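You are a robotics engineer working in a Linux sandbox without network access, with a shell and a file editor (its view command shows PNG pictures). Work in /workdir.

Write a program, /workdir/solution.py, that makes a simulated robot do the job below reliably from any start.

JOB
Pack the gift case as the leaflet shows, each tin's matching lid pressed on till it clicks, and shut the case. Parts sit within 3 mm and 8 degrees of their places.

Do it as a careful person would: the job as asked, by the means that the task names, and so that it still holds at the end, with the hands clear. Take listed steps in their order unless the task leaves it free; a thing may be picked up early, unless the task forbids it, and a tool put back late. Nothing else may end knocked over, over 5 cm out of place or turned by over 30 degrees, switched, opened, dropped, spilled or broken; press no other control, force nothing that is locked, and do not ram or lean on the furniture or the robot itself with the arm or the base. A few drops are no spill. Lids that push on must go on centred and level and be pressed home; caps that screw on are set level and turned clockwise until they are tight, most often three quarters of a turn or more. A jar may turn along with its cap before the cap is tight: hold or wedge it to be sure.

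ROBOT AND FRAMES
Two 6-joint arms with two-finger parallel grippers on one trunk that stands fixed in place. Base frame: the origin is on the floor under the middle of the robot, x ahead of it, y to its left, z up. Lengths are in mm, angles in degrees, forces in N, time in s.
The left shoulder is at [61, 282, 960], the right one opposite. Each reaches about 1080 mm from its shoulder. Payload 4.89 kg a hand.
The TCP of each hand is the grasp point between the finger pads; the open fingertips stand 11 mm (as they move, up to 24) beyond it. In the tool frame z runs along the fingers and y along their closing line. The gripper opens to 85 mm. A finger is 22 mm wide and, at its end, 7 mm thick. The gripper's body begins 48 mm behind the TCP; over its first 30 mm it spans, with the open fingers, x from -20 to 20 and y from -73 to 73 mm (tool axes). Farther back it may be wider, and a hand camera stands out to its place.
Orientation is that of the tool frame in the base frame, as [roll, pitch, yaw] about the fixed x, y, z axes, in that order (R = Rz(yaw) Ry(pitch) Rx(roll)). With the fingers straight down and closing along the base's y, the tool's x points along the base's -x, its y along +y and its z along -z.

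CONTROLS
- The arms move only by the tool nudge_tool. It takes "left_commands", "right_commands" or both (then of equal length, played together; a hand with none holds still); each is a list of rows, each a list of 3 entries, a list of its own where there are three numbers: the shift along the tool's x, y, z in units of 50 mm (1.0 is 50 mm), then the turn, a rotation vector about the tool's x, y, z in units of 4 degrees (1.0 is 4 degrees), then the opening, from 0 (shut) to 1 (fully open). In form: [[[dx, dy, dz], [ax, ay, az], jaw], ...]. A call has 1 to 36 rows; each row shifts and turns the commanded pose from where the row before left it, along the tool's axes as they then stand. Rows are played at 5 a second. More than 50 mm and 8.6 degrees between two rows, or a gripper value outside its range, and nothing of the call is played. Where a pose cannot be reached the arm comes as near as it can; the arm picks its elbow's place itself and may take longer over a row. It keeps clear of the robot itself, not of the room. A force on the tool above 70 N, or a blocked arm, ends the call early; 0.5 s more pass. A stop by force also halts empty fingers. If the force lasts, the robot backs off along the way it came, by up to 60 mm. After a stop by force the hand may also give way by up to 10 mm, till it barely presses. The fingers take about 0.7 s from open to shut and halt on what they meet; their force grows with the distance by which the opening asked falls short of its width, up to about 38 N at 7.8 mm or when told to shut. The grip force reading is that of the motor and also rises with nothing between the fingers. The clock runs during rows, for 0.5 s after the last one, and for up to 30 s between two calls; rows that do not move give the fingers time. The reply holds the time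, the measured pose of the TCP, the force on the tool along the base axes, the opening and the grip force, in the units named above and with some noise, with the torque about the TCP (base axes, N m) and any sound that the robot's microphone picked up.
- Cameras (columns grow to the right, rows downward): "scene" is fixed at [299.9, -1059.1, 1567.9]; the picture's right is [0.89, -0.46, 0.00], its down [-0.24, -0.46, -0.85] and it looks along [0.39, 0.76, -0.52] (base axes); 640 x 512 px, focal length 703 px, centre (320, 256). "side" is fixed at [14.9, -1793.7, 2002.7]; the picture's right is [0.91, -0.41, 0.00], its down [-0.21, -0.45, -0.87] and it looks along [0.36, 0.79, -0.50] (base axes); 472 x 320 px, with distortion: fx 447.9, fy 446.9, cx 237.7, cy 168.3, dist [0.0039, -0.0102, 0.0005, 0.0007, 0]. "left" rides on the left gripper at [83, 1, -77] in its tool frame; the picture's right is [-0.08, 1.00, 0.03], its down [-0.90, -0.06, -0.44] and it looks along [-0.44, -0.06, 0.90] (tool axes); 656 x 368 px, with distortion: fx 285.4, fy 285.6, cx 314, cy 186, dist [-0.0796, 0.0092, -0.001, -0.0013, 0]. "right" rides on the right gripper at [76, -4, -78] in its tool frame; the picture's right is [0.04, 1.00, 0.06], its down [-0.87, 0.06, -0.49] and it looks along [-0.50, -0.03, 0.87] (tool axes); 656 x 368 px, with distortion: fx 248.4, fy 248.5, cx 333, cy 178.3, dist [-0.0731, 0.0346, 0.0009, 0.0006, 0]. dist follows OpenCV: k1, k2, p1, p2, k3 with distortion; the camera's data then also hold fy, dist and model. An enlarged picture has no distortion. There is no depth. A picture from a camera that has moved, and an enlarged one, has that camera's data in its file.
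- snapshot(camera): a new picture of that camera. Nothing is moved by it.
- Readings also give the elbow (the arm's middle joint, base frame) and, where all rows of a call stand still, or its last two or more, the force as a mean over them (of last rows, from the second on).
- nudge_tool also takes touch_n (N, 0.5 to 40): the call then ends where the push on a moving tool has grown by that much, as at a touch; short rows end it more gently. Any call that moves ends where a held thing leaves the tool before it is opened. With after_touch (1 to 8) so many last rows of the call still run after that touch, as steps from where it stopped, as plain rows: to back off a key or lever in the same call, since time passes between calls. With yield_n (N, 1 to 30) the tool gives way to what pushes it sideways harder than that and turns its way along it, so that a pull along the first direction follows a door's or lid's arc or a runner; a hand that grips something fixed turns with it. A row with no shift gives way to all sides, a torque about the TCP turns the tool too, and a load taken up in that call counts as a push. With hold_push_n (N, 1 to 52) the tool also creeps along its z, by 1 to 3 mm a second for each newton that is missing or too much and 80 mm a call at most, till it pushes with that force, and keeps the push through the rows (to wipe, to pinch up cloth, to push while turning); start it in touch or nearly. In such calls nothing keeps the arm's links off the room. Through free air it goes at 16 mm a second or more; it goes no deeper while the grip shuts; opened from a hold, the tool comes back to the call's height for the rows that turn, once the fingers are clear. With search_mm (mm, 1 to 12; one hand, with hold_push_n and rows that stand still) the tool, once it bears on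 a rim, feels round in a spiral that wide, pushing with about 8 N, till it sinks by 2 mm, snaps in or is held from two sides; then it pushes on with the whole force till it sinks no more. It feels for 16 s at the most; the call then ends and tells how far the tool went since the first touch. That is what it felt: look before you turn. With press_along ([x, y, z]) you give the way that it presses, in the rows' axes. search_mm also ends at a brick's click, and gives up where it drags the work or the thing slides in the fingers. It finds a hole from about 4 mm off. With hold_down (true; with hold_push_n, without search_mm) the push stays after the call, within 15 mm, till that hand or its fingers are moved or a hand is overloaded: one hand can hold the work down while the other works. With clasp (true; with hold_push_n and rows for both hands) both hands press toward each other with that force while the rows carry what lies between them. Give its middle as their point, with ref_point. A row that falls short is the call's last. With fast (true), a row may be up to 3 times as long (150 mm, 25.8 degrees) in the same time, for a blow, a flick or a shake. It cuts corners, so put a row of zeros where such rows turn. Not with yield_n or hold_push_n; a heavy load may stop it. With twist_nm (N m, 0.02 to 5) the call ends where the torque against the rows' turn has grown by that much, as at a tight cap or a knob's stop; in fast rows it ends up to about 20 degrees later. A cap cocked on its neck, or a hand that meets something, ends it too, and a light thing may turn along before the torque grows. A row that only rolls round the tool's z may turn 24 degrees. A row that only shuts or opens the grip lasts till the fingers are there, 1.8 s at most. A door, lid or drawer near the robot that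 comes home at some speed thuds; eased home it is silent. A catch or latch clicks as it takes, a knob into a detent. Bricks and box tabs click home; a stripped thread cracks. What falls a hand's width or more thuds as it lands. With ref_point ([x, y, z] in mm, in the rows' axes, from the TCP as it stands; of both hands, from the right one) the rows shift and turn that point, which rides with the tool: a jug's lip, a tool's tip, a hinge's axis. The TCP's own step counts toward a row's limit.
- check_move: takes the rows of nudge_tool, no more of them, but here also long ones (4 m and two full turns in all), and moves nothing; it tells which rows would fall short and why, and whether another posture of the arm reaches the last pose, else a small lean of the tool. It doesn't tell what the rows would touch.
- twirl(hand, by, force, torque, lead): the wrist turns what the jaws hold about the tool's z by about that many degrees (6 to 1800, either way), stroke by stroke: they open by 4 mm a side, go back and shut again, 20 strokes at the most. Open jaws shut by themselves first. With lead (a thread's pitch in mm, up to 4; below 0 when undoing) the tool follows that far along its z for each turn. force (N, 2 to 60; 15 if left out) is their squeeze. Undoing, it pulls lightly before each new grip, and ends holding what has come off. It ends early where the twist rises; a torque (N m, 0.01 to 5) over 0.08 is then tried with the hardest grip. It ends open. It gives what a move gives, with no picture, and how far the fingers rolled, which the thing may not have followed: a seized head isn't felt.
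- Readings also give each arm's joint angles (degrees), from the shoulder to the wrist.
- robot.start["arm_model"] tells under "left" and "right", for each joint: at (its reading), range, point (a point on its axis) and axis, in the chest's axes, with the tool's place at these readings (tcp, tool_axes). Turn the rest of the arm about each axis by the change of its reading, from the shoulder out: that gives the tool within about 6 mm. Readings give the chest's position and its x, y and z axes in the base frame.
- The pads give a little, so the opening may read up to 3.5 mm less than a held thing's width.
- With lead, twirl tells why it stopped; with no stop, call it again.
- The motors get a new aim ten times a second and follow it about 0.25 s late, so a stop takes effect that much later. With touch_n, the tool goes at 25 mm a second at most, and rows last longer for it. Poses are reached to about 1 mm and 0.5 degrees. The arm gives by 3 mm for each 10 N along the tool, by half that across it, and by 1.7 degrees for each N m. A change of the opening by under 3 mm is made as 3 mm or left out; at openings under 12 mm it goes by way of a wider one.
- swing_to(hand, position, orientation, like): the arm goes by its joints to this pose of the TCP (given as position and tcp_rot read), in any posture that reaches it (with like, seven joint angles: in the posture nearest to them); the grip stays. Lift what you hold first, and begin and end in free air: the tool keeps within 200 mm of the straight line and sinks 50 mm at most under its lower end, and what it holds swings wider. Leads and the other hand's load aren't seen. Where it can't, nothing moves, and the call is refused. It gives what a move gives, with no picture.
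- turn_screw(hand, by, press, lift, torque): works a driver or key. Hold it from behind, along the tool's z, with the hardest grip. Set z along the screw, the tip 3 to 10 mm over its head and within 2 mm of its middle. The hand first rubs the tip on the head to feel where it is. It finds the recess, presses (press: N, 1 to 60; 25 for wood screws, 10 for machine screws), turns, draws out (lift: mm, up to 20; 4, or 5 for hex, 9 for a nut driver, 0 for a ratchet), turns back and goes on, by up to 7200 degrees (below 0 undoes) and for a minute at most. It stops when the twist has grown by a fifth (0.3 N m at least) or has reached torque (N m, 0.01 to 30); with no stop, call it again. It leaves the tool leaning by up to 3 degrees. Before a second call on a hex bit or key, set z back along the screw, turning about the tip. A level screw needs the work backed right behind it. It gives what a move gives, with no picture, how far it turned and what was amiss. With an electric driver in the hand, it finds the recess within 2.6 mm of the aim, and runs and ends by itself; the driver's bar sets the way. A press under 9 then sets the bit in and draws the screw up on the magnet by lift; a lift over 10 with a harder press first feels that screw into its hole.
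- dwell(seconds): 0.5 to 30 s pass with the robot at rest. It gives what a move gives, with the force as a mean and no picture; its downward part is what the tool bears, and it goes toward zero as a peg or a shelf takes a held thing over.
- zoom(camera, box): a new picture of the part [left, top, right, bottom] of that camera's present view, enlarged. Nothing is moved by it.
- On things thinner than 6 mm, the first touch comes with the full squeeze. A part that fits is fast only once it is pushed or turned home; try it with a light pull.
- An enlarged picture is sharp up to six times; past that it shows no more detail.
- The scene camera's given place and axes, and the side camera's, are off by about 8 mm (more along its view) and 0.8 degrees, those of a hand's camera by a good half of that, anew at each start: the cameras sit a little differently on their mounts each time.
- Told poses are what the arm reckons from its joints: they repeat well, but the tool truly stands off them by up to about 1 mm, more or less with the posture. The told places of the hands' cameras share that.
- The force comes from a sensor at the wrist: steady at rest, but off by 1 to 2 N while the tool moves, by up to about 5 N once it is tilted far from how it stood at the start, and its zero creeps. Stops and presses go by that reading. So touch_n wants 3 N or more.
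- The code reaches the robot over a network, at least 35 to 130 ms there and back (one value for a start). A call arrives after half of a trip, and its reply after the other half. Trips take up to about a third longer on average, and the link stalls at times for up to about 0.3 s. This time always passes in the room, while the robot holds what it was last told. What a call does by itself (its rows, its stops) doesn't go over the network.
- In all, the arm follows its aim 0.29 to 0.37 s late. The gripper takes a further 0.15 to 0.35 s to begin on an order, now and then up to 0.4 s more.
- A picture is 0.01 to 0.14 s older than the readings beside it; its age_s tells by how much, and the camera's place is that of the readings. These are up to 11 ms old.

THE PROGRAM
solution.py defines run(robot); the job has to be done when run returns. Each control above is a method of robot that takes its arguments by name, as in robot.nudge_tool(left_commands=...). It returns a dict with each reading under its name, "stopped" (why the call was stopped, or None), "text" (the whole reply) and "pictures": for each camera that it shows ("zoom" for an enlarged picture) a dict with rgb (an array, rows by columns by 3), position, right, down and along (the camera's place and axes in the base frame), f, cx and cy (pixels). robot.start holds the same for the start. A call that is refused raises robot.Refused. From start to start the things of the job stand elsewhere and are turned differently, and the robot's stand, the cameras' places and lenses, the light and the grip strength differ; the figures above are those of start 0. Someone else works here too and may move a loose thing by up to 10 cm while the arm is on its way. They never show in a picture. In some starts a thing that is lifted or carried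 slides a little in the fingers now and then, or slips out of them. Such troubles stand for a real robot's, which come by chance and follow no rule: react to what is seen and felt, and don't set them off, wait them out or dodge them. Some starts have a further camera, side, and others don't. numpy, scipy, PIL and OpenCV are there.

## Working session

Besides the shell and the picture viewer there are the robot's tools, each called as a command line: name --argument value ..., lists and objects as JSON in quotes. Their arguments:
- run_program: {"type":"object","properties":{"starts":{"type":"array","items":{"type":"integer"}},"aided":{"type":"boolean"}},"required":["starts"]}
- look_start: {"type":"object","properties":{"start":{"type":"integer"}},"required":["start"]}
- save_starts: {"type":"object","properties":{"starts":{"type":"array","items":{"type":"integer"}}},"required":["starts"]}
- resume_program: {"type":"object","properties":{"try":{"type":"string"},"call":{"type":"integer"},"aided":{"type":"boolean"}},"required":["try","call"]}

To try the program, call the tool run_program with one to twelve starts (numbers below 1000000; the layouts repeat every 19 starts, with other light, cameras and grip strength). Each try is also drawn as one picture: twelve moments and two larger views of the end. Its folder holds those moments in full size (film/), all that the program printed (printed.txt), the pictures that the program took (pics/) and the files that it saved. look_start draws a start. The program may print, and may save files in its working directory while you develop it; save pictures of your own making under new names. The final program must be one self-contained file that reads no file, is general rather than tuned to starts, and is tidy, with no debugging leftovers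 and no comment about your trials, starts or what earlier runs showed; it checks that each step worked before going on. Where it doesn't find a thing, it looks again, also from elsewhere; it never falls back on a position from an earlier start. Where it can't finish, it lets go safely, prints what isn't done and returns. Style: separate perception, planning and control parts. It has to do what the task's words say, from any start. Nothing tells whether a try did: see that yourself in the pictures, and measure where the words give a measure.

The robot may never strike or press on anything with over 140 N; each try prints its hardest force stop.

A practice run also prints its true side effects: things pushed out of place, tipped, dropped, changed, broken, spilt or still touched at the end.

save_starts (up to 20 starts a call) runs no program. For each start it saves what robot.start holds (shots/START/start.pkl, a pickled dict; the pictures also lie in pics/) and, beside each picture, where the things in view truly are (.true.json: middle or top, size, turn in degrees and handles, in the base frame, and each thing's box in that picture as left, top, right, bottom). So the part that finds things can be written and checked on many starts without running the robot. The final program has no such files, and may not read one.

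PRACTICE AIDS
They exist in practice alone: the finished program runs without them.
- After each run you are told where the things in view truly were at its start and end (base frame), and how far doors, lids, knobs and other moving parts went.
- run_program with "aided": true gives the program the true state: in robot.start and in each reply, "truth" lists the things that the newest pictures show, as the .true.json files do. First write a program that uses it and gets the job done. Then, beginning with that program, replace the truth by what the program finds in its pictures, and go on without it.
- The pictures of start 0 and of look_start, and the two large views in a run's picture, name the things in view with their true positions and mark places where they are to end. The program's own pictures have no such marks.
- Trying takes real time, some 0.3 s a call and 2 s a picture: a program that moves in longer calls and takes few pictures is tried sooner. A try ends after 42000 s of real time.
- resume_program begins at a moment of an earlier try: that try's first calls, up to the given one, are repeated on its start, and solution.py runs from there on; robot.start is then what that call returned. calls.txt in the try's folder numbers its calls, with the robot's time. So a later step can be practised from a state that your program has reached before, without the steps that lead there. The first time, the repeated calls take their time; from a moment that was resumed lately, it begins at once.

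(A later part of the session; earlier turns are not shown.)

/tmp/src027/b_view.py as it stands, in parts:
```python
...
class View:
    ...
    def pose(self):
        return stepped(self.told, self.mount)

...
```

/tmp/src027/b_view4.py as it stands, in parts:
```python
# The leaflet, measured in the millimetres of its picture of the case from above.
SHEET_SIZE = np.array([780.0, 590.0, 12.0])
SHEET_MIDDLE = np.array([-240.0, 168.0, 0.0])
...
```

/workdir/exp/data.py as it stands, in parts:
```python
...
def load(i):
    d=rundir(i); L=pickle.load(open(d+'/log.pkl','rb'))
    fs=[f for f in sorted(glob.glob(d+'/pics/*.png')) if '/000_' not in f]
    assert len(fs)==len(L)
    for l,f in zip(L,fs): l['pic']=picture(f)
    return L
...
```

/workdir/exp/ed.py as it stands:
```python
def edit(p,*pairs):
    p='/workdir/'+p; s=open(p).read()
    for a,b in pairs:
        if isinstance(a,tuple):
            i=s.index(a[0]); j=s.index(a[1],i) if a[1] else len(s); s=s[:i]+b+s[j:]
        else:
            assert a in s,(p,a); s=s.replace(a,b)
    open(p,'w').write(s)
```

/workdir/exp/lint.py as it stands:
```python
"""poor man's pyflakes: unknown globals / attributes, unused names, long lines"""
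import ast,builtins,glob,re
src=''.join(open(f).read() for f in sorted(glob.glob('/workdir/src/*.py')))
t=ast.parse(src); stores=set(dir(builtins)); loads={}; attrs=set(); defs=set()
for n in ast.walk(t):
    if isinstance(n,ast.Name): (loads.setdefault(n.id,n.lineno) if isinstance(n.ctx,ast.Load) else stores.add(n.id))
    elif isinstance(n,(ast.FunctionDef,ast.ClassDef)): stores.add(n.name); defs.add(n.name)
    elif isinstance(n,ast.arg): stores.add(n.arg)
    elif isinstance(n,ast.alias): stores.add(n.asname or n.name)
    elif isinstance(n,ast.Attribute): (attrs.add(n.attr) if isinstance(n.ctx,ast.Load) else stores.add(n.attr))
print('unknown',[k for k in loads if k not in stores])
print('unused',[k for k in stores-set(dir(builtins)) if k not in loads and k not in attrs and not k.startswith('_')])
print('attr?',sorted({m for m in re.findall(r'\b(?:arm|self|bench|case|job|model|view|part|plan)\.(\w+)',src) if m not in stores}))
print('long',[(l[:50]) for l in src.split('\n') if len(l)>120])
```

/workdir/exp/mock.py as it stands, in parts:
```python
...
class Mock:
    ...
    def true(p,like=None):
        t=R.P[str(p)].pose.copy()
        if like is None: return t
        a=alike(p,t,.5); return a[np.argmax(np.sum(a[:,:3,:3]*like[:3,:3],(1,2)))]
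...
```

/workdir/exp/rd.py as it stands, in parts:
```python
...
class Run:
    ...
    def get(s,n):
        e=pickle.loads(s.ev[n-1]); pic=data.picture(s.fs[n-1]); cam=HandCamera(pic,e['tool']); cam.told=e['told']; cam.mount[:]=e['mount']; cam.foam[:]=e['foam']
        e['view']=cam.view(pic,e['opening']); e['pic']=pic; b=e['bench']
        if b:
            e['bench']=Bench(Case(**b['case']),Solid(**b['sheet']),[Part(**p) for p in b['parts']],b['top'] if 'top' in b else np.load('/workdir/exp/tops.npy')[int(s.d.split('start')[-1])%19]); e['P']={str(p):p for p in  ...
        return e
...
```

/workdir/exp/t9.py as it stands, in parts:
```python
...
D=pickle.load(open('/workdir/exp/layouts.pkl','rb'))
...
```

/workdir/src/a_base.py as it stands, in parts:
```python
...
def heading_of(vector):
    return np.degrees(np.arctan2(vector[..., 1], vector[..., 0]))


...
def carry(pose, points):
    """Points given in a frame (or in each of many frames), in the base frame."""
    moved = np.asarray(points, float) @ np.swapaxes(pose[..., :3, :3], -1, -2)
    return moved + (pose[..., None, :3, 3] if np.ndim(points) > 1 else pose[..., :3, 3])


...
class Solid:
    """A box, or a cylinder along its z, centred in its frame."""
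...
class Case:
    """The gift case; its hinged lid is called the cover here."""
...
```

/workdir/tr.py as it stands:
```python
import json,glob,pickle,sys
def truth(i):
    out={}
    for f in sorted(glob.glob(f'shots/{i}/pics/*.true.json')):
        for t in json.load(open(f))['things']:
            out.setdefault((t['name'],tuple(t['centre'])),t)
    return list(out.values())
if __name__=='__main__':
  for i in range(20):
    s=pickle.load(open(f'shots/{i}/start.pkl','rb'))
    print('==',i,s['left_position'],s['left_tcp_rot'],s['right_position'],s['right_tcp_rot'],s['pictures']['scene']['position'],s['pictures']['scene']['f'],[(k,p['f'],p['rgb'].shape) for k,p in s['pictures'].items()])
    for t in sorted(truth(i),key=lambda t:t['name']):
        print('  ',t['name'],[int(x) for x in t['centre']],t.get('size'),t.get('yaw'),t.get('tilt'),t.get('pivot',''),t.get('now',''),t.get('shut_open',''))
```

View /workdir/view/m.png

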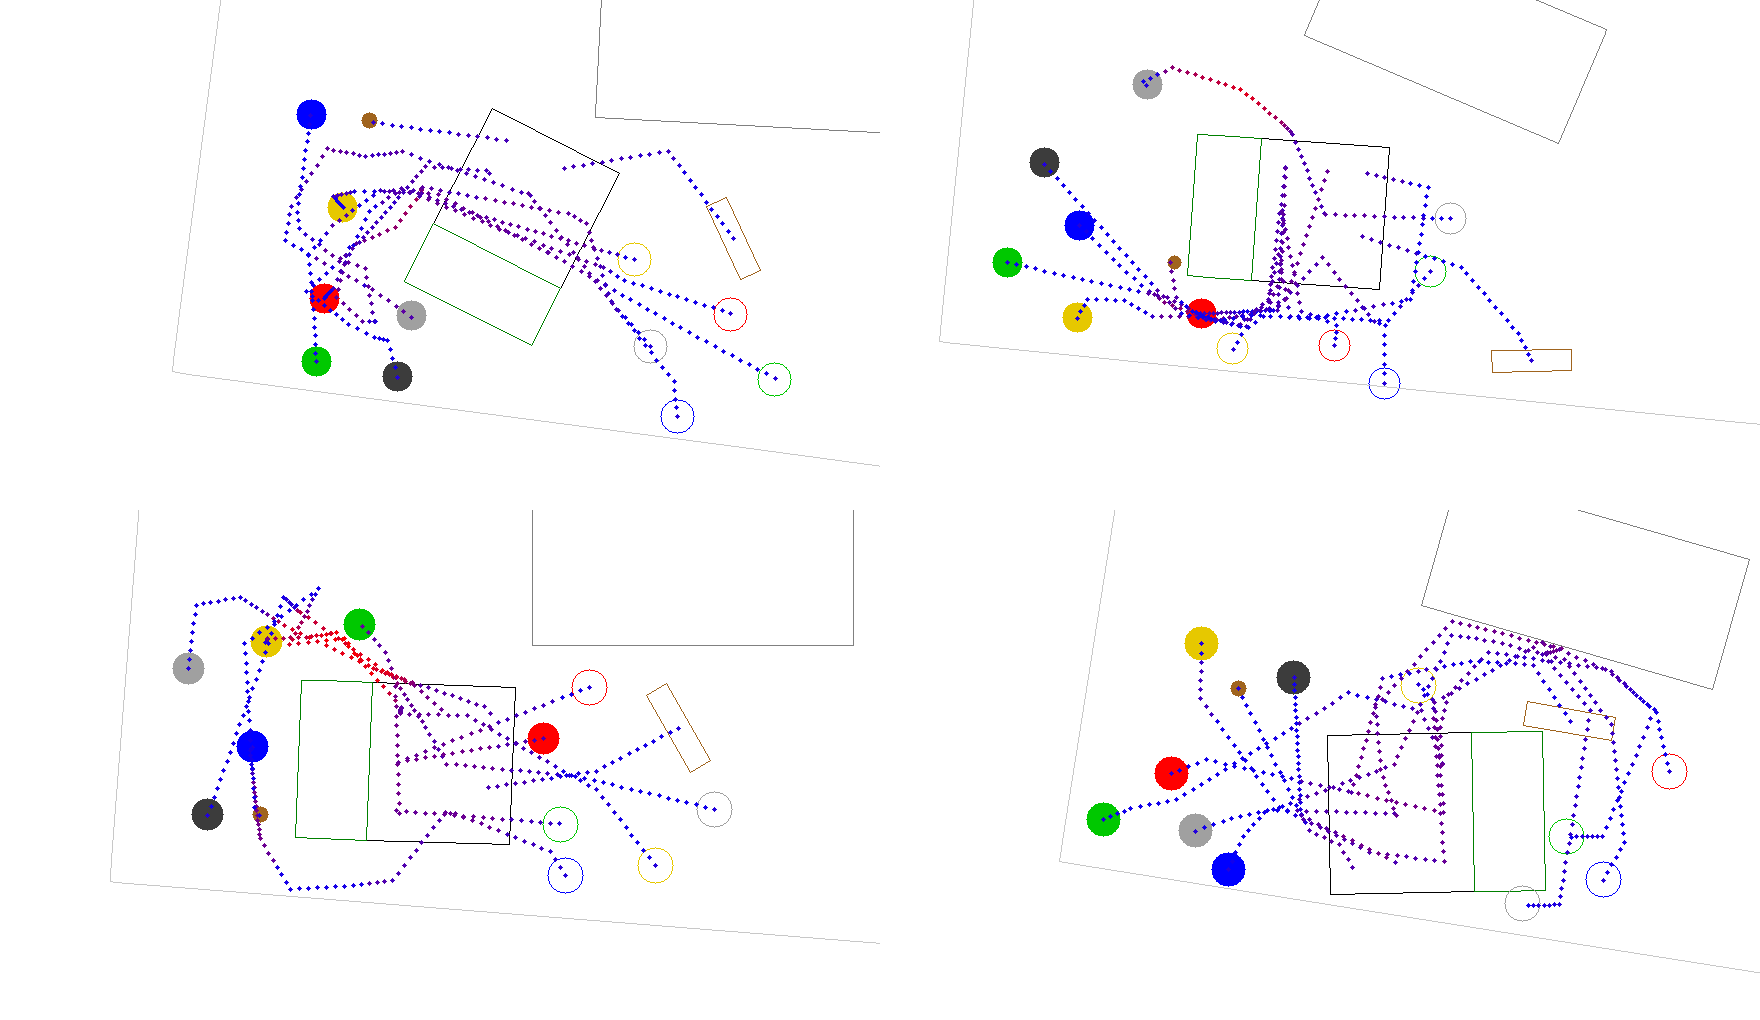

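```bash
cd /workdir/exp && export OMP_NUM_THREADS=1 OPENBLAS_NUM_THREADS=1 && cat tr.py; cat > t46.py <<'E'
from rd import *
import tr,json
np.set_printoptions(precision=1,suppress=True,linewidth=200)
T={}
for f in glob.glob('/workdir/shots/*/pics/*.true.json')+glob.glob('/workdir/shots/*/*.true.json'):
    j=json.load(open(f)); j=j if isinstance(j,list) else j.get('things',j)
    for t in j:
        if 'leaflet' in str(t): T[int(f.split('/')[3])%19]=t
print(len(T),next(iter(T.values())))
for d in sorted(glob.glob('/workdir/runs/02[4-7]*')):
    r=Run(d.split('/')[-1]); i=int(d.split('start')[-1])%19
    b=pickle.loads(r.ev[-1])['bench']; s=Solid(**b['sheet']); c=Case(**b['case'])
    if i in T:
        m=np.array(T[i]['middle']); print(d[-11:],i,s.size,'true middle in sheet',carry(np.linalg.inv(s.pose),m),'yaw %.0f'%heading_of(s.pose[:3,0]),T[i].get('turn',T[i].get('turn_deg')))
E
python t46.py
```

```text
2 {'name': 'leaflet', 'centre': [1015.0, -484.0, 869.0], 'size': [443.0, 203.0, 280.0], 'yaw': -101.0, 'tilt': 0, 'foot_top_z': [729.0, 1009.0], 'box': [-24, 222, 127, 403]}cat: tr.py: No such file or directory
Traceback (most recent call last):
  File "/workdir/exp/t46.py", line 14, in <module>
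    m=np.array(T[i]['middle']); print(d[-11:],i,s.size,'true middle in sheet',carry(np.linalg.inv(s.pose),m),'yaw %.0f'%heading_of(s.pose[:3,0]),T[i].get('turn',T[i].get('turn_deg')))
               ~~~~^^^^^^^^^^
KeyError: 'middle'
```

```bash
cd /workdir/exp && export OMP_NUM_THREADS=1 OPENBLAS_NUM_THREADS=1 && cat data.py; cat t9.py | head -30
```

```text
"""offline data access"""
import glob, json, pickle, cv2, numpy as np, os
def rundir(i):
    return [d for d in sorted(glob.glob(f'/workdir/runs/0*_start{i}')) if os.path.exists(d+'/log.pkl') and int(d.split('/')[-1][:3])<=10][-1]
def picture(f):
    p=json.load(open(f[:-4]+'.json')); p['rgb']=cv2.imread(f)[...,::-1].copy(); p['file']=f; return p
def load(i):
    d=rundir(i); L=pickle.load(open(d+'/log.pkl','rb'))
    fs=[f for f in sorted(glob.glob(d+'/pics/*.png')) if '/000_' not in f]
    assert len(fs)==len(L)
    for l,f in zip(L,fs): l['pic']=picture(f)
    return L
def start(i): return pickle.load(open(f'/workdir/shots/{i}/start.pkl','rb'))
def truths(L):
    """ordered truth by merging the partial orders"""
    import itertools
    items={}; before=set()
    for l in L:
        ks=[(t['name'],tuple(t['centre'])) for t in l['truth']]
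        for k,t in zip(ks,l['truth']): items[k]=t
        before|=set(itertools.combinations(ks,2))
    out={}
    for name,kind in (('gift tin','tin'),('gift tin lid','lid')):
        ks=[k for k in items if k[0]==name]
        ks.sort(key=lambda k:sum((o,k) in before for o in items if o[0]==name))
        assert len(ks)==5,ks
        for k,c in zip(ks,('green','red','yellow','blue','white')): out[c+' '+kind]=items[k]
    for name,key in (('gift case','case'),('tea infuser','steel infuser'),('sand timer','sand timer'),('bamboo scoop','bamboo scoop'),('leaflet','leaflet'),('gift case lid','cover')):
        for k in items:
            if k[0]==name: out[key]=items[k]
    return out
from dev import *
import pickle,os
std=dict(zip(('green','red','yellow','blue','white','steel'),POCKETS))
if not os.path.exists('/workdir/exp/layouts.pkl'):
    D={}
    for i in range(19):
        S=data.start(i)
        for p in S['pictures'].values(): p.pop('rgb')
        D[i]=(data.truths(data.load(i)),S)
    pickle.dump(D,open('/workdir/exp/layouts.pkl','wb'))
D=pickle.load(open('/workdir/exp/layouts.pkl','rb'))
def world(i):
    T,S=D[i]; case=true_case(T); parts=[]
    for k in [c+' tin' for c in COLOURS]+[c+' lid' for c in COLOURS]+['bamboo scoop','sand timer','steel infuser']:
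        t=T[k]; c,kind=k.split(); p=Part(kind,{'sand':'wooden','bamboo':'wooden'}.get(c,c),case.scale,std.get(c,SLOT if kind=='scoop' else TIMER_POCKET))
        p.pose=frame([*t['centre'][:2],case.table+p.size[2]/2],turned('z',t['yaw'])); parts.append(p)
    t=T['leaflet']; sheet=Solid(frame(t['centre'],turned('xz',(55,t['yaw']))),SHEET_SIZE*t['size'][0]/770)
    pts=np.vstack([[p.pose[:2,3] for p in parts],carry(case.pose,rectangle(CASE_SIZE*case.scale,0)[:,0])[:,:2]])
    bench=Bench(case,sheet,parts,np.load('/workdir/exp/tops.npy')[i] if os.path.exists('/workdir/exp/tops.npy') else None)
    models={h:ArmModel(S['arm_model'][h],np.array(S['chest position']),np.linalg.inv(frame(S[h+'_position'],turned('xyz',S[h+'_tcp_rot'])))@camera_frame(S['pictures'][h])) for h in('left','right')}
    return bench,models
def simulate(bench,models,only=None):
    out=[]
    for p in bench.parts:
        s=p.colour[0]+p.kind[0]+':'
        for k in range(4 if only is None or p in only else 0):
            tr=plan_packing(models,bench,p); final=bool(tr)
            tr=tr or plan_relay(models,bench,p)
            if tr is None:
                sw=plan_drag(models,bench,p,{h:high_pose(h,*PARKING) for h in models})
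```

```bash
cd /workdir/exp && export OMP_NUM_THREADS=1 OPENBLAS_NUM_THREADS=1 && cat > t46.py <<'E'
from rd import *
import t9
np.set_printoptions(precision=1,suppress=True,linewidth=200)
for d in sorted(glob.glob('/workdir/runs/02[4-7]*'),key=lambda d:int(d.split('start')[-1])%19):
    r=Run(d.split('/')[-1]); i=int(d.split('start')[-1])%19; t=t9.D[i][0]['leaflet']
    b=pickle.loads(r.ev[20])['bench']; s=Solid(**b['sheet']); c=Case(**b['case'])
    m=np.array(t['centre']); print(d[-11:],i,s.size,t['size'],'mid',carry(np.linalg.inv(s.pose),m),'dyaw %.0f'%(heading_of(s.pose[:3,0])-t['yaw']),'cover',c.cover_angle,'top',b['top'][:2,3],'%.1f'%heading_of(b['top'][:3,0]))
E
python t46.py
```

```text
025_start57 0 [389.4 294.6   6. ] [389.0, 178.0, 246.0] mid [ 4.   3.9 -0.1] dyaw -2 cover 109.5 top [951.9  -7.5] 2.0
027_start76 0 [389.3 294.5   6. ] [389.0, 178.0, 246.0] mid [ 7.   7.5 -4.3] dyaw 1 cover 109.5 top [951.4  -7.4] 2.0
025_start58 1 [454.6 343.8   7. ] [450.0, 206.0, 284.0] mid [ 0.9  4.3 -1.4] dyaw -1 cover 110.0 top [944.8  67.2] 11.0
025_start59 2 [404.  305.6   6.2] [402.0, 185.0, 254.0] mid [-1.3  2.7  2.9] dyaw -2 cover 110.0 top [965.3 -59.7] 8.8
025_start60 3 [442.5 334.7   6.8] [438.0, 201.0, 277.0] mid [ 0.6  5.7 -2.3] dyaw 0 cover 109.5 top [974.4  31.4] 7.7
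026_start61 4 [398.9 301.7   6.1] [396.0, 182.0, 250.0] mid [1.6 3.3 1.8] dyaw -1 cover 110.5 top [ 958.7 -185.4] -5.0
025_start62 5 [450.  340.4   6.9] [448.0, 205.0, 283.0] mid [-5.8  1.8  5.7] dyaw -3 cover 110.0 top [ 879.7 -320. ] -7.5
026_start63 6 [393.7 297.8   6.1] [396.0, 181.0, 250.0] mid [ 5.3  7.3 -2.5] dyaw 1 cover 110.0 top [950.6 -60.4] -1.0
024_start45 7 [433.1 327.6   6.7] [430.0, 197.0, 271.0] mid [0.2 3.4 1. ] dyaw -2 cover 110.0 top [ 881.6 -308.9] -9.2
026_start64 7 [440.5 333.2   6.8] [430.0, 197.0, 271.0] mid [ 3.3  4.9 -4.1] dyaw 1 cover 110.5 top [ 882.  -309.1] -9.2
024_start46 8 [392.8 297.1   6. ] [391.0, 180.0, 247.0] mid [-0.1  5.3 -0.3] dyaw -1 cover 110.5 top [950.  39.] 9.5
026_start65 8 [396.9 300.2   6.1] [391.0, 180.0, 247.0] mid [8.9 0.9 2. ] dyaw -1 cover 110.5 top [950.8  39.7] 9.5
024_start47 9 [400.6 303.    6.2] [400.0, 183.0, 252.0] mid [ 5.3  7.  -3.4] dyaw 0 cover 110.5 top [ 941.  -142.8] -8.8
026_start66 9 [400.4 302.8   6.2] [400.0, 183.0, 252.0] mid [ 4.7  7.1 -2.5] dyaw 0 cover 110.5 top [ 941.4 -143.1] -8.8
024_start48 10 [386.9 292.6   6. ] [389.0, 178.0, 245.0] mid [ 8.5  7.7 -2.9] dyaw -1 cover 110.0 top [ 942.3 -152.2] -5.8
026_start67 10 [393.9 298.    6.1] [389.0, 178.0, 245.0] mid [-0.9  2.8  0.4] dyaw -1 cover 110.0 top [ 942.4 -152.4] -5.8
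026_start68 11 [396.6 300.    6.1] [395.0, 181.0, 249.0] mid [6.6 4.5 0.7] dyaw -0 cover 110.0 top [ 914.1 -162.3] -4.0
024_start49 11 [397.1 300.4   6.1] [395.0, 181.0, 249.0] mid [ 8.   5.7 -0.7] dyaw -0 cover 110.0 top [ 914.3 -162.1] -4.0
027_start69 12 [414.3 313.4   6.4] [411.0, 188.0, 259.0] mid [ 2.   7.1 -4.6] dyaw 1 cover 110.5 top [ 902.  -431.8] -14.2
024_start50 12 [415.  313.9   6.4] [411.0, 188.0, 259.0] mid [ 1.6  6.1 -4. ] dyaw 1 cover 110.5 top [ 902.4 -432. ] -14.2
027_start70 13 [404.5 306.    6.2] [402.0, 184.0, 254.0] mid [2.8 3.4 0.2] dyaw -1 cover 111.0 top [983.3 -23.9] 3.3
024_start51 13 [405.5 306.7   6.2] [402.0, 184.0, 254.0] mid [ 1.9  3.1 -0. ] dyaw -1 cover 110.0 top [981.6 -24.6] 3.3
026_start71 14 [410.6 310.6   6.3] [409.0, 187.0, 258.0] mid [ 5.4  3.8 -0.5] dyaw -1 cover 110.0 top [914.2 204.3] 14.5
027_start71 14 [409.  309.4   6.3] [409.0, 187.0, 258.0] mid [ 4.7  4.2 -0.3] dyaw -1 cover 110.0 top [914.3 204.3] 14.2
027_start72 15 [459.8 347.8   7.1] [454.0, 208.0, 287.0] mid [ 4.8  3.1 -0.8] dyaw 0 cover 110.0 top [ 913.2 -214.2] -4.5
027_start53 15 [440.8 333.4   6.8] [454.0, 208.0, 287.0] mid [-2.9  7.9  3.3] dyaw -3 cover 110.0 top [ 912.6 -216.4] -4.5
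024_start54 16 [445.8 337.2   6.9] [438.0, 201.0, 277.0] mid [ 0.8 -1.4  7. ] dyaw -2 cover 110.5 top [1004.1  -71.5] 7.0
025_start73 16 [441.  333.6   6.8] [438.0, 201.0, 277.0] mid [ 8.1  6.1 -1.6] dyaw 1 cover 110.5 top [1001.9  -69.4] 7.0
025_start55 17 [428.9 324.4   6.6] [427.0, 196.0, 270.0] mid [ 4.6  8.5 -4.9] dyaw 1 cover 110.5 top [ 892.8 -337.4] -9.0
027_start74 17 [429.9 325.2   6.6] [427.0, 196.0, 270.0] mid [7.2 4.7 0.1] dyaw 1 cover 110.5 top [ 892.7 -337.2] -9.0
025_start56 18 [436.9 330.5   6.7] [443.0, 203.0, 280.0] mid [-8.1  6.9  1.8] dyaw -1 cover 110.0 top [ 899.6 -211.8] -8.2
027_start75 18 [446.9 338.1   6.9] [443.0, 203.0, 280.0] mid [3.9 2.3 2.7] dyaw -1 cover 110.0 top [ 898.8 -212. ] -8.2
```

```bash
cd /workdir/exp && python - <<'E'
from ed import edit
edit('src/b_view4.py',('''from above.
SHEET_SIZE = np.array([780.0, 590.0, 12.0])''','''from above; it counts as thicker than it is.
SHEET_SIZE = np.array([780.0, 590.0, 40.0])'''))
E
cd .. && ./build.sh exp/wrap.py && python exp/lint.py && time exp/mk 0 0 1 2 3 4 5 6 7 8 9 10 11 12 13 14 15 16 17 18
```

```text
2237 solution.py
unknown ['trouble']
unused ['run']
attr? []
long []
0 ok 174 1551 26s
1 ok 175 1627 28s
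2 ok 175 1649 31s
3 ok 182 1700 33s
4 ok 178 1794 38s
5 ok 182 1768 35s
6 ok 174 1626 27s
7 ok 174 1573 24s
8 ok 176 1608 31s
9 ok 175 1623 27s
10 ok 181 1849 35s
11 ok 174 1573 24s
12 ok 189 1874 38s
13 ok 188 1916 33s
14 ok 172 1522 25s
15 ok 179 1830 30s
16 ok 190 2098 43s
17 ok 181 1931 29s
18 ok 176 1598 23s
real	5m0.317s
user	9m27.928s
sys	0m8.637s
```

run_program --starts '[81,86,91,93,88,89,92,80]'

```text
start 81: the program ran to its end; ended at 778 s after 328 calls; force stops 0; side effects: none; picture: runs/028_start81/film.png
truly, at the start (base frame, mm): gift case middle [860.0, -187.0, 743.0], turned 63.0 degrees; gift tin middle [627.0, 113.0, 751.0], turned 146.0 degrees; gift tin middle [717.0, 102.0, 751.0], turned -72.0 degrees; gift tin middle [847.0, 75.0, 751.0], turned -96.0 degrees; gift tin middle [980.0, 120.0, 751.0], turned 161.0 degrees; gift tin middle [693.0, -23.0, 751.0], turned -161.0 degrees; tea infuser middle [605.0, -3.0, 750.0], turned 153.0 degrees; sand timer middle [971.0, 37.0, 753.0], turned -166.0 degrees; bamboo scoop middle [803.0, -483.0, 738.0], turned 25.0 degrees; gift tin lid middle [602.0, -542.0, 735.0], turned 47.0 degrees; gift tin lid middle [695.0, -479.0, 735.0], turned -33.0 degrees; gift tin lid middle [773.0, -341.0, 735.0], turned 94.0 degrees; gift tin lid middle [549.0, -403.0, 735.0], turned -39.0 degrees; gift tin lid middle [648.0, -365.0, 735.0], turned -8.0 degrees; gift case lid middle [728.0, -121.0, 834.0], turned to 110.0 degrees (shut 0.0, open 110.0)
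truly, at the end (base frame, mm): gift case middle [860.0, -187.0, 743.0], turned 63.0 degrees; gift tin middle [783.0, -219.0, 757.0], turned -130.0 degrees; gift tin middle [810.0, -162.0, 757.0], turned 12.0 degrees; gift tin middle [839.0, -107.0, 757.0], turned 27.0 degrees; gift tin middle [839.0, -247.0, 757.0], turned 103.0 degrees; gift tin middle [867.0, -190.0, 757.0], turned -62.0 degrees; tea infuser middle [895.0, -135.0, 756.0], turned 136.0 degrees; sand timer middle [947.0, -154.0, 759.0], turned -143.0 degrees; bamboo scoop middle [903.0, -241.0, 756.0], turned 63.0 degrees; gift tin lid middle [783.0, -219.0, 776.0], turned -170.0 degrees; gift tin lid middle [810.0, -162.0, 776.0], turned 101.0 degrees; gift tin lid middle [839.0, -107.0, 776.0], turned -153.0 degrees; gift tin lid middle [839.0, -247.0, 776.0], turned -7.0 degrees; gift tin lid middle [867.0, -190.0, 776.0], turned 15.0 degrees
truly, parts that move: gift case lid turns from 0 (shut) to 110 (open) degrees: 110 at the start, -0 to 110 on the way, -0 at the end
The white tin: it is not where it should be.
The case is packed and shut.
calls 328 pics 79 real 868 cpu 156 mem 361

start 86: the program ran to its end; ended at 702 s after 288 calls; force stops 0; side effects: none; picture: runs/028_start86/film.png
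truly, at the start (base frame, mm): gift case middle [838.0, -64.0, 748.0], turned -4.0 degrees; gift tin middle [768.0, 383.0, 757.0], turned 74.0 degrees; gift tin middle [696.0, 106.0, 757.0], turned 107.0 degrees; gift tin middle [690.0, 283.0, 757.0], turned -126.0 degrees; gift tin middle [822.0, 280.0, 757.0], turned -67.0 degrees; gift tin middle [1023.0, 183.0, 757.0], turned -111.0 degrees; tea infuser middle [911.0, 330.0, 756.0], turned -1.0 degrees; sand timer middle [768.0, 144.0, 759.0], turned 21.0 degrees; bamboo scoop middle [628.0, -366.0, 743.0], turned -89.0 degrees; gift tin lid middle [756.0, -221.0, 741.0], turned -104.0 degrees; gift tin lid middle [650.0, -85.0, 741.0], turned -6.0 degrees; gift tin lid middle [645.0, 61.0, 741.0], turned -115.0 degrees; gift tin lid middle [596.0, -155.0, 741.0], turned -122.0 degrees; gift tin lid middle [832.0, -250.0, 741.0], turned -49.0 degrees; gift case lid middle [849.0, 82.0, 839.0], turned to 110.0 degrees (shut 0.0, open 110.0)
truly, at the end (base frame, mm): gift case middle [840.0, -66.0, 748.0], turned -4.0 degrees; gift tin middle [782.0, -5.0, 762.0], turned 109.0 degrees; gift tin middle [844.0, -10.0, 762.0], turned -77.0 degrees; gift tin middle [907.0, -15.0, 762.0], turned -91.0 degrees; gift tin middle [777.0, -69.0, 762.0], turned -91.0 degrees; gift tin middle [840.0, -73.0, 762.0], turned 164.0 degrees; tea infuser middle [902.0, -79.0, 761.0], turned -55.0 degrees; sand timer middle [902.0, -133.0, 764.0], turned 116.0 degrees; bamboo scoop middle [806.0, -126.0, 761.0], turned -5.0 degrees; gift tin lid middle [782.0, -5.0, 781.0], turned -68.0 degrees; gift tin lid middle [844.0, -10.0, 781.0], turned 19.0 degrees; gift tin lid middle [907.0, -15.0, 781.0], turned -99.0 degrees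; gift tin lid middle [777.0, -69.0, 781.0], turned -127.0 degrees; gift tin lid middle [840.0, -73.0, 781.0], turned -3.0 degrees
truly, parts that move: gift case lid turns from 0 (shut) to 110 (open) degrees: 110 at the start, -0 to 110 on the way, -0 at the end
The case is packed and shut.
calls 288 pics 64 real 759 cpu 95 mem 350

start 91: the program ran to its end; ended at 1718 s after 587 calls; force stops 0; side effects: none; picture: runs/028_start91/film.png
truly, at the start (base frame, mm): gift case middle [781.0, -65.0, 748.0], turned -2.0 degrees; gift tin middle [980.0, 52.0, 757.0], turned -9.0 degrees; gift tin middle [817.0, -212.0, 757.0], turned 99.0 degrees; gift tin middle [955.0, 185.0, 757.0], turned -5.0 degrees; gift tin middle [805.0, 205.0, 757.0], turned 176.0 degrees; gift tin middle [917.0, 296.0, 757.0], turned -16.0 degrees; tea infuser middle [708.0, 268.0, 756.0], turned 91.0 degrees; sand timer middle [708.0, 193.0, 759.0], turned 96.0 degrees; bamboo scoop middle [832.0, -404.0, 743.0], turned 30.0 degrees; gift tin lid middle [695.0, -235.0, 739.0], turned 97.0 degrees; gift tin lid middle [890.0, -277.0, 739.0], turned -175.0 degrees; gift tin lid middle [636.0, -372.0, 739.0], turned 86.0 degrees; gift tin lid middle [621.0, -243.0, 739.0], turned -103.0 degrees; gift tin lid middle [716.0, -456.0, 739.0], turned 63.0 degrees; gift case lid middle [788.0, 98.0, 849.0], turned to 110.0 degrees (shut 0.0, open 110.0)
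truly, at the end (base frame, mm): gift case middle [782.0, -65.0, 748.0], turned -2.0 degrees; gift tin middle [716.0, -2.0, 764.0], turned -28.0 degrees; gift tin middle [784.0, -4.0, 764.0], turned 136.0 degrees; gift tin middle [853.0, -6.0, 764.0], turned 74.0 degrees; gift tin middle [713.0, -71.0, 764.0], turned -167.0 degrees; gift tin middle [782.0, -74.0, 764.0], turned -39.0 degrees; tea infuser middle [852.0, -76.0, 763.0], turned 38.0 degrees; sand timer middle [1120.0, 49.0, 759.0], turned 140.0 degrees; bamboo scoop middle [749.0, -133.0, 763.0], turned -2.0 degrees; gift tin lid middle [716.0, -2.0, 784.0], turned 146.0 degrees; gift tin lid middle [784.0, -4.0, 784.0], turned -126.0 degrees; gift tin lid middle [853.0, -6.0, 784.0], turned 178.0 degrees; gift tin lid middle [713.0, -71.0, 784.0], turned -105.0 degrees; gift tin lid middle [782.0, -74.0, 784.0], turned 121.0 degrees; leaflet middle [1053.0, -425.0, 876.0], turned -90.0 degrees; leaf tray middle [968.0, -1073.0, 913.0], turned -94.0 degrees
truly, parts that move: gift case lid turns from 0 (shut) to 110 (open) degrees: 110 at the start, 110 to 110 on the way, 110 at the end
The blue tin: it slipped out of the fingers.
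The green tin: it slipped out of the fingers.
The yellow lid: it slipped out of the fingers.
The wooden timer: it slipped out of the fingers.
The wooden timer: it is not to be found.
dev abort
calls 587 pics 218 real 1710 cpu 540 mem 343

start 93: the program ran to its end; ended at 790 s after 316 calls; force stops 0; side effects: none; picture: runs/028_start93/film.png
truly, at the start (base frame, mm): gift case middle [710.0, -179.0, 745.0], turned -179.0 degrees; gift tin middle [702.0, 246.0, 755.0], turned 122.0 degrees; gift tin middle [767.0, 149.0, 755.0], turned 173.0 degrees; gift tin middle [953.0, 105.0, 755.0], turned -67.0 degrees; gift tin middle [630.0, 67.0, 755.0], turned -101.0 degrees; gift tin middle [685.0, 114.0, 755.0], turned 77.0 degrees; tea infuser middle [904.0, -26.0, 753.0], turned -136.0 degrees; sand timer middle [888.0, 53.0, 757.0], turned 20.0 degrees; bamboo scoop middle [842.0, -420.0, 740.0], turned 80.0 degrees; gift tin lid middle [677.0, -415.0, 737.0], turned -127.0 degrees; gift tin lid middle [770.0, -563.0, 737.0], turned 145.0 degrees; gift tin lid middle [893.0, -205.0, 737.0], turned -103.0 degrees; gift tin lid middle [615.0, -468.0, 737.0], turned 76.0 degrees; gift tin lid middle [582.0, -353.0, 737.0], turned -125.0 degrees; gift case lid middle [715.0, -343.0, 847.0], turned to 110.0 degrees (shut 0.0, open 110.0)
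truly, at the end (base frame, mm): gift case middle [712.0, -180.0, 745.0], turned -179.0 degrees; gift tin middle [784.0, -240.0, 761.0], turned 31.0 degrees; gift tin middle [714.0, -242.0, 761.0], turned 126.0 degrees; gift tin middle [644.0, -243.0, 761.0], turned -137.0 degrees; gift tin middle [782.0, -170.0, 761.0], turned -120.0 degrees; gift tin middle [712.0, -172.0, 761.0], turned 59.0 degrees; tea infuser middle [642.0, -173.0, 760.0], turned 15.0 degrees; sand timer middle [633.0, -113.0, 763.0], turned 12.0 degrees; bamboo scoop middle [743.0, -109.0, 760.0], turned 1.0 degrees; gift tin lid middle [784.0, -240.0, 782.0], turned 134.0 degrees; gift tin lid middle [714.0, -242.0, 782.0], turned 119.0 degrees; gift tin lid middle [644.0, -243.0, 782.0], turned -172.0 degrees; gift tin lid middle [782.0, -170.0, 782.0], turned 138.0 degrees; gift tin lid middle [712.0, -172.0, 782.0], turned -114.0 degrees
truly, parts that move: gift case lid turns from 0 (shut) to 110 (open) degrees: 110 at the start, -0 to 110 on the way, -0 at the end
The yellow tin: it is not where it should be.
The case is packed and shut.
calls 316 pics 75 real 817 cpu 115 mem 358

start 88: the program ran to its end; ended at 1055 s after 413 calls; force stops 0; side effects: none; picture: runs/028_start88/film.png
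truly, at the start (base frame, mm): gift case middle [761.0, -220.0, 755.0], turned 155.0 degrees; gift tin middle [1006.0, -255.0, 763.0], turned 83.0 degrees; gift tin middle [873.0, 62.0, 763.0], turned 56.0 degrees; gift tin middle [759.0, 161.0, 763.0], turned 90.0 degrees; gift tin middle [818.0, -64.0, 763.0], turned 149.0 degrees; gift tin middle [1012.0, 6.0, 763.0], turned 7.0 degrees; tea infuser middle [649.0, -109.0, 763.0], turned 51.0 degrees; sand timer middle [713.0, -32.0, 765.0], turned -174.0 degrees; bamboo scoop middle [690.0, -458.0, 751.0], turned -140.0 degrees; gift tin lid middle [630.0, -304.0, 748.0], turned 87.0 degrees; gift tin lid middle [876.0, -490.0, 748.0], turned 68.0 degrees; gift tin lid middle [541.0, -600.0, 748.0], turned -6.0 degrees; gift tin lid middle [697.0, -553.0, 748.0], turned 10.0 degrees; gift tin lid middle [898.0, -362.0, 748.0], turned 82.0 degrees; gift case lid middle [701.0, -350.0, 844.0], turned to 110.0 degrees (shut 0.0, open 110.0)
truly, at the end (base frame, mm): gift case middle [762.0, -220.0, 755.0], turned 155.0 degrees; gift tin middle [796.0, -295.0, 769.0], turned 8.0 degrees; gift tin middle [740.0, -269.0, 769.0], turned -39.0 degrees; gift tin middle [684.0, -243.0, 769.0], turned -6.0 degrees; gift tin middle [820.0, -239.0, 769.0], turned 134.0 degrees; gift tin middle [765.0, -213.0, 769.0], turned -8.0 degrees; tea infuser middle [710.0, -188.0, 768.0], turned 52.0 degrees; sand timer middle [727.0, -138.0, 771.0], turned 172.0 degrees; bamboo scoop middle [812.0, -177.0, 768.0], turned 156.0 degrees; gift tin lid middle [796.0, -295.0, 787.0], turned -28.0 degrees; gift tin lid middle [740.0, -269.0, 787.0], turned -77.0 degrees; gift tin lid middle [684.0, -243.0, 787.0], turned -121.0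 degrees; gift tin lid middle [820.0, -239.0, 787.0], turned 46.0 degrees; gift tin lid middle [765.0, -213.0, 787.0], turned 127.0 degrees
truly, parts that move: gift case lid turns from 0 (shut) to 110 (open) degrees: 110 at the start, -0 to 110 on the way, -0 at the end
The wooden scoop: it slipped out of the fingers.
The wooden scoop: it is not where it should be.
The wooden scoop: it slipped out of the fingers.
The wooden scoop: it slipped out of the fingers.
The case is packed and shut.
calls 413 pics 110 real 1355 cpu 546 mem 371

start 89: the program ran to its end; ended at 690 s after 305 calls; force stops 0; side effects: none; picture: runs/028_start89/film.png
truly, at the start (base frame, mm): gift case middle [891.0, 98.0, 753.0], turned 164.0 degrees; gift tin middle [730.0, 488.0, 762.0], turned -122.0 degrees; gift tin middle [684.0, 42.0, 762.0], turned 167.0 degrees; gift tin middle [906.0, 450.0, 762.0], turned -119.0 degrees; gift tin middle [676.0, 256.0, 762.0], turned -124.0 degrees; gift tin middle [980.0, 264.0, 762.0], turned 43.0 degrees; tea infuser middle [663.0, 501.0, 761.0], turned 119.0 degrees; sand timer middle [750.0, 421.0, 765.0], turned -164.0 degrees; bamboo scoop middle [941.0, -220.0, 748.0], turned -51.0 degrees; gift tin lid middle [793.0, -246.0, 745.0], turned 105.0 degrees; gift tin lid middle [687.0, -154.0, 745.0], turned 96.0 degrees; gift tin lid middle [684.0, -40.0, 745.0], turned -32.0 degrees; gift tin lid middle [718.0, -241.0, 745.0], turned -82.0 degrees; gift tin lid middle [717.0, 139.0, 745.0], turned -132.0 degrees; gift case lid middle [848.0, -58.0, 854.0], turned to 110.0 degrees (shut 0.0, open 110.0)
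truly, at the end (base frame, mm): gift case middle [892.0, 98.0, 753.0], turned 164.0 degrees; gift tin middle [942.0, 22.0, 769.0], turned 152.0 degrees; gift tin middle [876.0, 39.0, 769.0], turned 111.0 degrees; gift tin middle [810.0, 58.0, 769.0], turned 145.0 degrees; gift tin middle [960.0, 87.0, 769.0], turned 11.0 degrees; gift tin middle [894.0, 105.0, 769.0], turned 27.0 degrees; tea infuser middle [828.0, 124.0, 768.0], turned 44.0 degrees; sand timer middle [838.0, 184.0, 771.0], turned -179.0 degrees; bamboo scoop middle [941.0, 155.0, 768.0], turned 165.0 degrees; gift tin lid middle [942.0, 22.0, 789.0], turned 39.0 degrees; gift tin lid middle [876.0, 39.0, 789.0], turned -20.0 degrees; gift tin lid middle [810.0, 58.0, 789.0], turned -148.0 degrees; gift tin lid middle [960.0, 87.0, 789.0], turned -157.0 degrees; gift tin lid middle [894.0, 105.0, 789.0], turned -97.0 degrees
truly, parts that move: gift case lid turns from 0 (shut) to 110 (open) degrees: 110 at the start, -0 to 110 on the way, -0 at the end
The case is packed and shut.
calls 305 pics 67 real 770 cpu 99 mem 343

start 92: the program ran to its end; ended at 827 s after 323 calls; force stops 0; side effects: none; picture: runs/028_start92/film.png
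truly, at the start (base frame, mm): gift case middle [880.0, 117.0, 751.0], turned 91.0 degrees; gift tin middle [887.0, 447.0, 760.0], turned 78.0 degrees; gift tin middle [675.0, 443.0, 760.0], turned 95.0 degrees; gift tin middle [672.0, 233.0, 760.0], turned -142.0 degrees; gift tin middle [681.0, 125.0, 760.0], turned 11.0 degrees; gift tin middle [828.0, 321.0, 760.0], turned 100.0 degrees; tea infuser middle [714.0, 352.0, 759.0], turned 121.0 degrees; sand timer middle [926.0, 368.0, 762.0], turned 141.0 degrees; bamboo scoop middle [980.0, -224.0, 746.0], turned -139.0 degrees; gift tin lid middle [1003.0, -69.0, 743.0], turned 163.0 degrees; gift tin lid middle [726.0, -109.0, 743.0], turned 90.0 degrees; gift tin lid middle [888.0, -311.0, 743.0], turned 103.0 degrees; gift tin lid middle [804.0, -223.0, 743.0], turned 16.0 degrees; gift tin lid middle [690.0, -14.0, 743.0], turned -66.0 degrees; gift case lid middle [725.0, 115.0, 847.0], turned to 110.0 degrees (shut 0.0, open 110.0)
truly, at the end (base frame, mm): gift case middle [880.0, 116.0, 751.0], turned 91.0 degrees; gift tin middle [824.0, 49.0, 766.0], turned -71.0 degrees; gift tin middle [823.0, 115.0, 766.0], turned -54.0 degrees; gift tin middle [822.0, 181.0, 766.0], turned -11.0 degrees; gift tin middle [890.0, 50.0, 766.0], turned 51.0 degrees; gift tin middle [889.0, 115.0, 766.0], turned 151.0 degrees; tea infuser middle [888.0, 182.0, 765.0], turned 60.0 degrees; sand timer middle [946.0, 188.0, 768.0], turned -129.0 degrees; bamboo scoop middle [946.0, 86.0, 765.0], turned -90.0 degrees; gift tin lid middle [824.0, 49.0, 785.0], turned -87.0 degrees; gift tin lid middle [823.0, 115.0, 785.0], turned 160.0 degrees; gift tin lid middle [822.0, 181.0, 785.0], turned -27.0 degrees; gift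 tin lid middle [890.0, 50.0, 785.0], turned -114.0 degrees; gift tin lid middle [889.0, 115.0, 785.0], turned -46.0 degrees
truly, parts that move: gift case lid turns from 0 (shut) to 110 (open) degrees: 110 at the start, -0 to 110 on the way, -0 at the end
The white tin: it is not where it should be.
The case is packed and shut.
calls 323 pics 77 real 913 cpu 173 mem 352

start 80: the program ran to its end; ended at 668 s after 278 calls; force stops 0; side effects: none; picture: runs/028_start80/film.png
truly, at the start (base frame, mm): gift case middle [863.0, -71.0, 754.0], turned 90.0 degrees; gift tin middle [864.0, 218.0, 762.0], turned -10.0 degrees; gift tin middle [691.0, 187.0, 762.0], turned 138.0 degrees; gift tin middle [951.0, 261.0, 762.0], turned -161.0 degrees; gift tin middle [865.0, 364.0, 762.0], turned -98.0 degrees; gift tin middle [688.0, 254.0, 762.0], turned -92.0 degrees; tea infuser middle [722.0, 354.0, 761.0], turned 77.0 degrees; sand timer middle [881.0, 120.0, 764.0], turned -6.0 degrees; bamboo scoop middle [822.0, -288.0, 749.0], turned 174.0 degrees; gift tin lid middle [851.0, -411.0, 746.0], turned 169.0 degrees; gift tin lid middle [660.0, -146.0, 746.0], turned -164.0 degrees; gift tin lid middle [738.0, -423.0, 746.0], turned 39.0 degrees; gift tin lid middle [669.0, -400.0, 746.0], turned -136.0 degrees; gift tin lid middle [672.0, -300.0, 746.0], turned 170.0 degrees; gift case lid middle [710.0, -72.0, 849.0], turned to 110.0 degrees (shut 0.0, open 110.0)
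truly, at the end (base frame, mm): gift case middle [864.0, -71.0, 754.0], turned 90.0 degrees; gift tin middle [808.0, -136.0, 768.0], turned 121.0 degrees; gift tin middle [807.0, -71.0, 768.0], turned 8.0 degrees; gift tin middle [807.0, -6.0, 768.0], turned 40.0 degrees; gift tin middle [872.0, -136.0, 768.0], turned 142.0 degrees; gift tin middle [873.0, -71.0, 768.0], turned 8.0 degrees; tea infuser middle [871.0, -5.0, 767.0], turned 23.0 degrees; sand timer middle [929.0, 0.0, 770.0], turned 74.0 degrees; bamboo scoop middle [929.0, -100.0, 767.0], turned -90.0 degrees; gift tin lid middle [808.0, -136.0, 788.0], turned -40.0 degrees; gift tin lid middle [807.0, -71.0, 788.0], turned -43.0 degrees; gift tin lid middle [807.0, -6.0, 788.0], turned -171.0 degrees; gift tin lid middle [872.0, -136.0, 788.0], turned -76.0 degrees; gift tin lid middle [873.0, -71.0, 788.0], turned -150.0 degrees
truly, parts that move: gift case lid turns from 0 (shut) to 110 (open) degrees: 110 at the start, -0 to 110 on the way, -0 at the end
The case is packed and shut.
calls 278 pics 64 real 732 cpu 103 mem 345
```

```bash
cd /workdir; grep -n "TROUBLE" -B4 runs/028_start91/log.txt | cut -c1-170; echo; grep -n "TROUBLE" -B7 runs/028_start88/log.txt | cut -c1-170
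```

```text
57-43/13     l 18 touch=6.0 [804.4 205.8 783.5] F [ 0.  -0.3  0.7] w 64.80  
58-44/14 seen is_there blue tin 0.66 [-0.   0.1 -0. ] [0. 0. 0.]
59-45/14     l 2 [804.4 205.8 783.6] F [-0.3 -0.4  0.6] w 47.90  
60-46/14     l 36 [804.5 205.9 809.9] F [-0.4 -0.7 -0.5] w 38.10 stopped in row 6 (left hand): the held thing  
61:46/14 TROUBLE it slipped out of the fingers
--
146-118/35     r 18 touch=6.0 [975.7  42.9 784.1] F [-1.1  2.2 -1.7] w 64.80  
147-119/36 seen is_there green tin 0.59 [-0.3 -0.4  0.1] [0. 0. 0.]
148-120/36     r 2 [975.7  42.8 784.2] F [-1.3  2.3 -1.6] w 47.90  
149-121/36     r 34 [973.9  39.6 820.7] F [-0.6  1.5 -2. ] w 39.60 stopped in row 8 (right hand): the held thing 
150:121/36 TROUBLE it slipped out of the fingers
--
252-207/57     r 16 touch=6.0 [ 635.3 -372.1  754.6] F [ 0.  -0.2  0.1] w 70.40  
253-208/58 seen is_there yellow lid 0.79 [ 0.  -0.1  0. ] [ 0.  0. -0.]
254-209/58     r 2 [ 635.2 -372.2  754.7] F [ 0.3 -0.1  0.1] w 53.60  
255-210/58     r 36 [ 813.  -189.2  801.3] F [ 0.3  0.2 -0.3] w 45.60 stopped in row 28 (right hand): the held thin 
256:210/58 TROUBLE it slipped out of the fingers
--
382-315/86 seen is_there wooden timer 0.56 [-0.   0.1 -0.1] [0. 0. 0.]
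383-316/86     l 2 [705.8 195.3 788.9] F [ 0.4 -0.4  0.3] w 24.80  
384-317/86     l 36 [928.5 227.2 849.7] F [-0.2 -0.7 -1.1] w 24.80  
385-318/86     l 36 [957.1  95.7 964. ] F [-0.2 -0.7 -0.7] w 17.20 stopped in row 14 (left hand): the held thing thud
386:318/86 TROUBLE it slipped out of the fingers
--
569-441/150 seen is_there yellow lid 0.65 [0.2 0.1 0. ] [ 0.  0. -0.]
570-441/150 seen is_there red lid 0.71 [ 0.1 -0.2  0. ] [ 0.  0. -0.]
571-441/150 seen is_there green lid 0.71 [ 0.3 -0.6  0.1] [ 0.  0. -0.]
572-441/150 seen is_there wooden scoop 0.65 [1.  0.5 0.1] [ 0.  0. -0.]
573:441/150 TROUBLE it is not to be found
--
778-587/218 on_bench wooden timer 0.05 [ 966.5 -612.5  759.7] [0. 0. 1.]
779-587/218 on_bench wooden timer 0.00 [ 985.4 -564.3  746. ] [-1.   0.2  0. ]
780-587/218 on_things wooden timer 0.00 False False
781-587/218 on_things wooden timer 0.00 False False
782:587/218 TROUBLE it is not to be found

287-251/54     r 26 [ 689.8 -459.2  845.2] F [ 0.   0.4 -0.2] w 0.00  
288-252/54     r 2 [ 689.8 -459.2  845.2] F [0.  0.4 0. ] w 45.50  
289-253/55 seen is_there wooden scoop 0.54 [-0.8  0.3  0. ] [ 0.   0.  -0.3]
290-254/55     r 15 touch=6.0 [ 688.5 -459.1  777.8] F [-0.6  0.3  0.1] w 45.50  
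291-255/56 seen is_there wooden scoop 0.51 [ 0.1 -0.2 -0. ] [0. 0. 0.]
292-256/56     r 2 [ 688.6 -459.1  778. ] F [-0.6  0.2 -0.7] w 29.60  
293-257/56     r 36 [ 728.2 -482.   794.1] F [ 0.   0.7 -0.6] w 18.50 stopped in row 11 (right hand): the held thin 
294:257/56 TROUBLE it slipped out of the fingers
--
321-274/64 seen is_there green lid 0.61 [ 0.8 -0.6  0. ] [0. 0. 0.]
322-274/64 TAKE wooden scoop right [ 699.7 -463.7  751.5] [42.8 10.   0. ] way [ 0.   0.  65.9] to [ 811.5 -176.1  795.4] cost 57
323-275/64     r 2 [ 753.3 -210.4  999.5] F [ 0.4 -0.3  0.4] w 46.00  
324-276/64     r 15 [ 698.5 -464.5  844.6] F [ 0.   0.1 -0.1] w 46.00  
325-277/65 seen is_there wooden scoop 0.52 [-0.2 -0.2  0.1] [0.  0.  0.1]
326-278/65     r 15 touch=6.0 [ 700.5 -465.5  781.6] F [0.1 0.8 1.2] w 46.00 stopped in row 15 (right hand): the force on  
327-279/66 seen is_there wooden scoop 0.00 [-1.5 -0.8 -0. ] [0.  0.  0.2]
328:279/66 TROUBLE it is not where it should be
--
357-297/74     r 2 [ 754.4 -208.6  999.8] F [0.3 0.4 0. ] w 46.00  
358-298/74     r 16 [ 670.5 -507.7  842.3] F [-0.2  0.3  0.1] w 46.00  
359-299/75 seen is_there wooden scoop 0.53 [-0.1  0.2  0. ] [0. 0. 0.]
360-300/75     r 15 touch=6.0 [ 671.  -507.8  777.1] F [-0.3 -0.3  0.5] w 46.00  
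361-301/76 seen is_there wooden scoop 0.56 [ 0.1 -0.  -0. ] [0.  0.  0.1]
362-302/76     r 2 [ 671.  -507.8  777.3] F [-0.4 -0.5  1.2] w 29.60  
363-303/76     r 36 [ 825.3 -496.2  797.3] F [ 0.3  0.1 -0.5] w 21.30 stopped in row 18 (right hand): the held thin 
364:303/76 TROUBLE it slipped out of the fingers
--
394-322/84     r 18 [ 784.6 -499.   843.2] F [-0.1  0.5  0.4] w 45.20  
395-323/85 seen is_there wooden scoop 0.54 [0.2 1.6 0.1] [ 0.   0.  -1.4]
396-324/85     r 2 [ 784.7 -498.2  842.2] F [ 0.4 -0.4  0.2] w 45.20  
397-325/85     r 15 touch=6.0 [ 784.8 -498.5  776.4] F [0.  0.7 0.9] w 45.20  
398-326/86 seen is_there wooden scoop 0.56 [-0.2  0.2  0. ] [0. 0. 0.]
399-327/86     r 2 [ 784.9 -498.6  776.5] F [0.  0.7 0.9] w 29.60  
400-328/86     r 36 [ 784.7 -498.4  803.5] F [0.3 0.4 0.3] w 18.50 stopped in row 5 (right hand): the held thing 
401:328/86 TROUBLE it slipped out of the fingers
```

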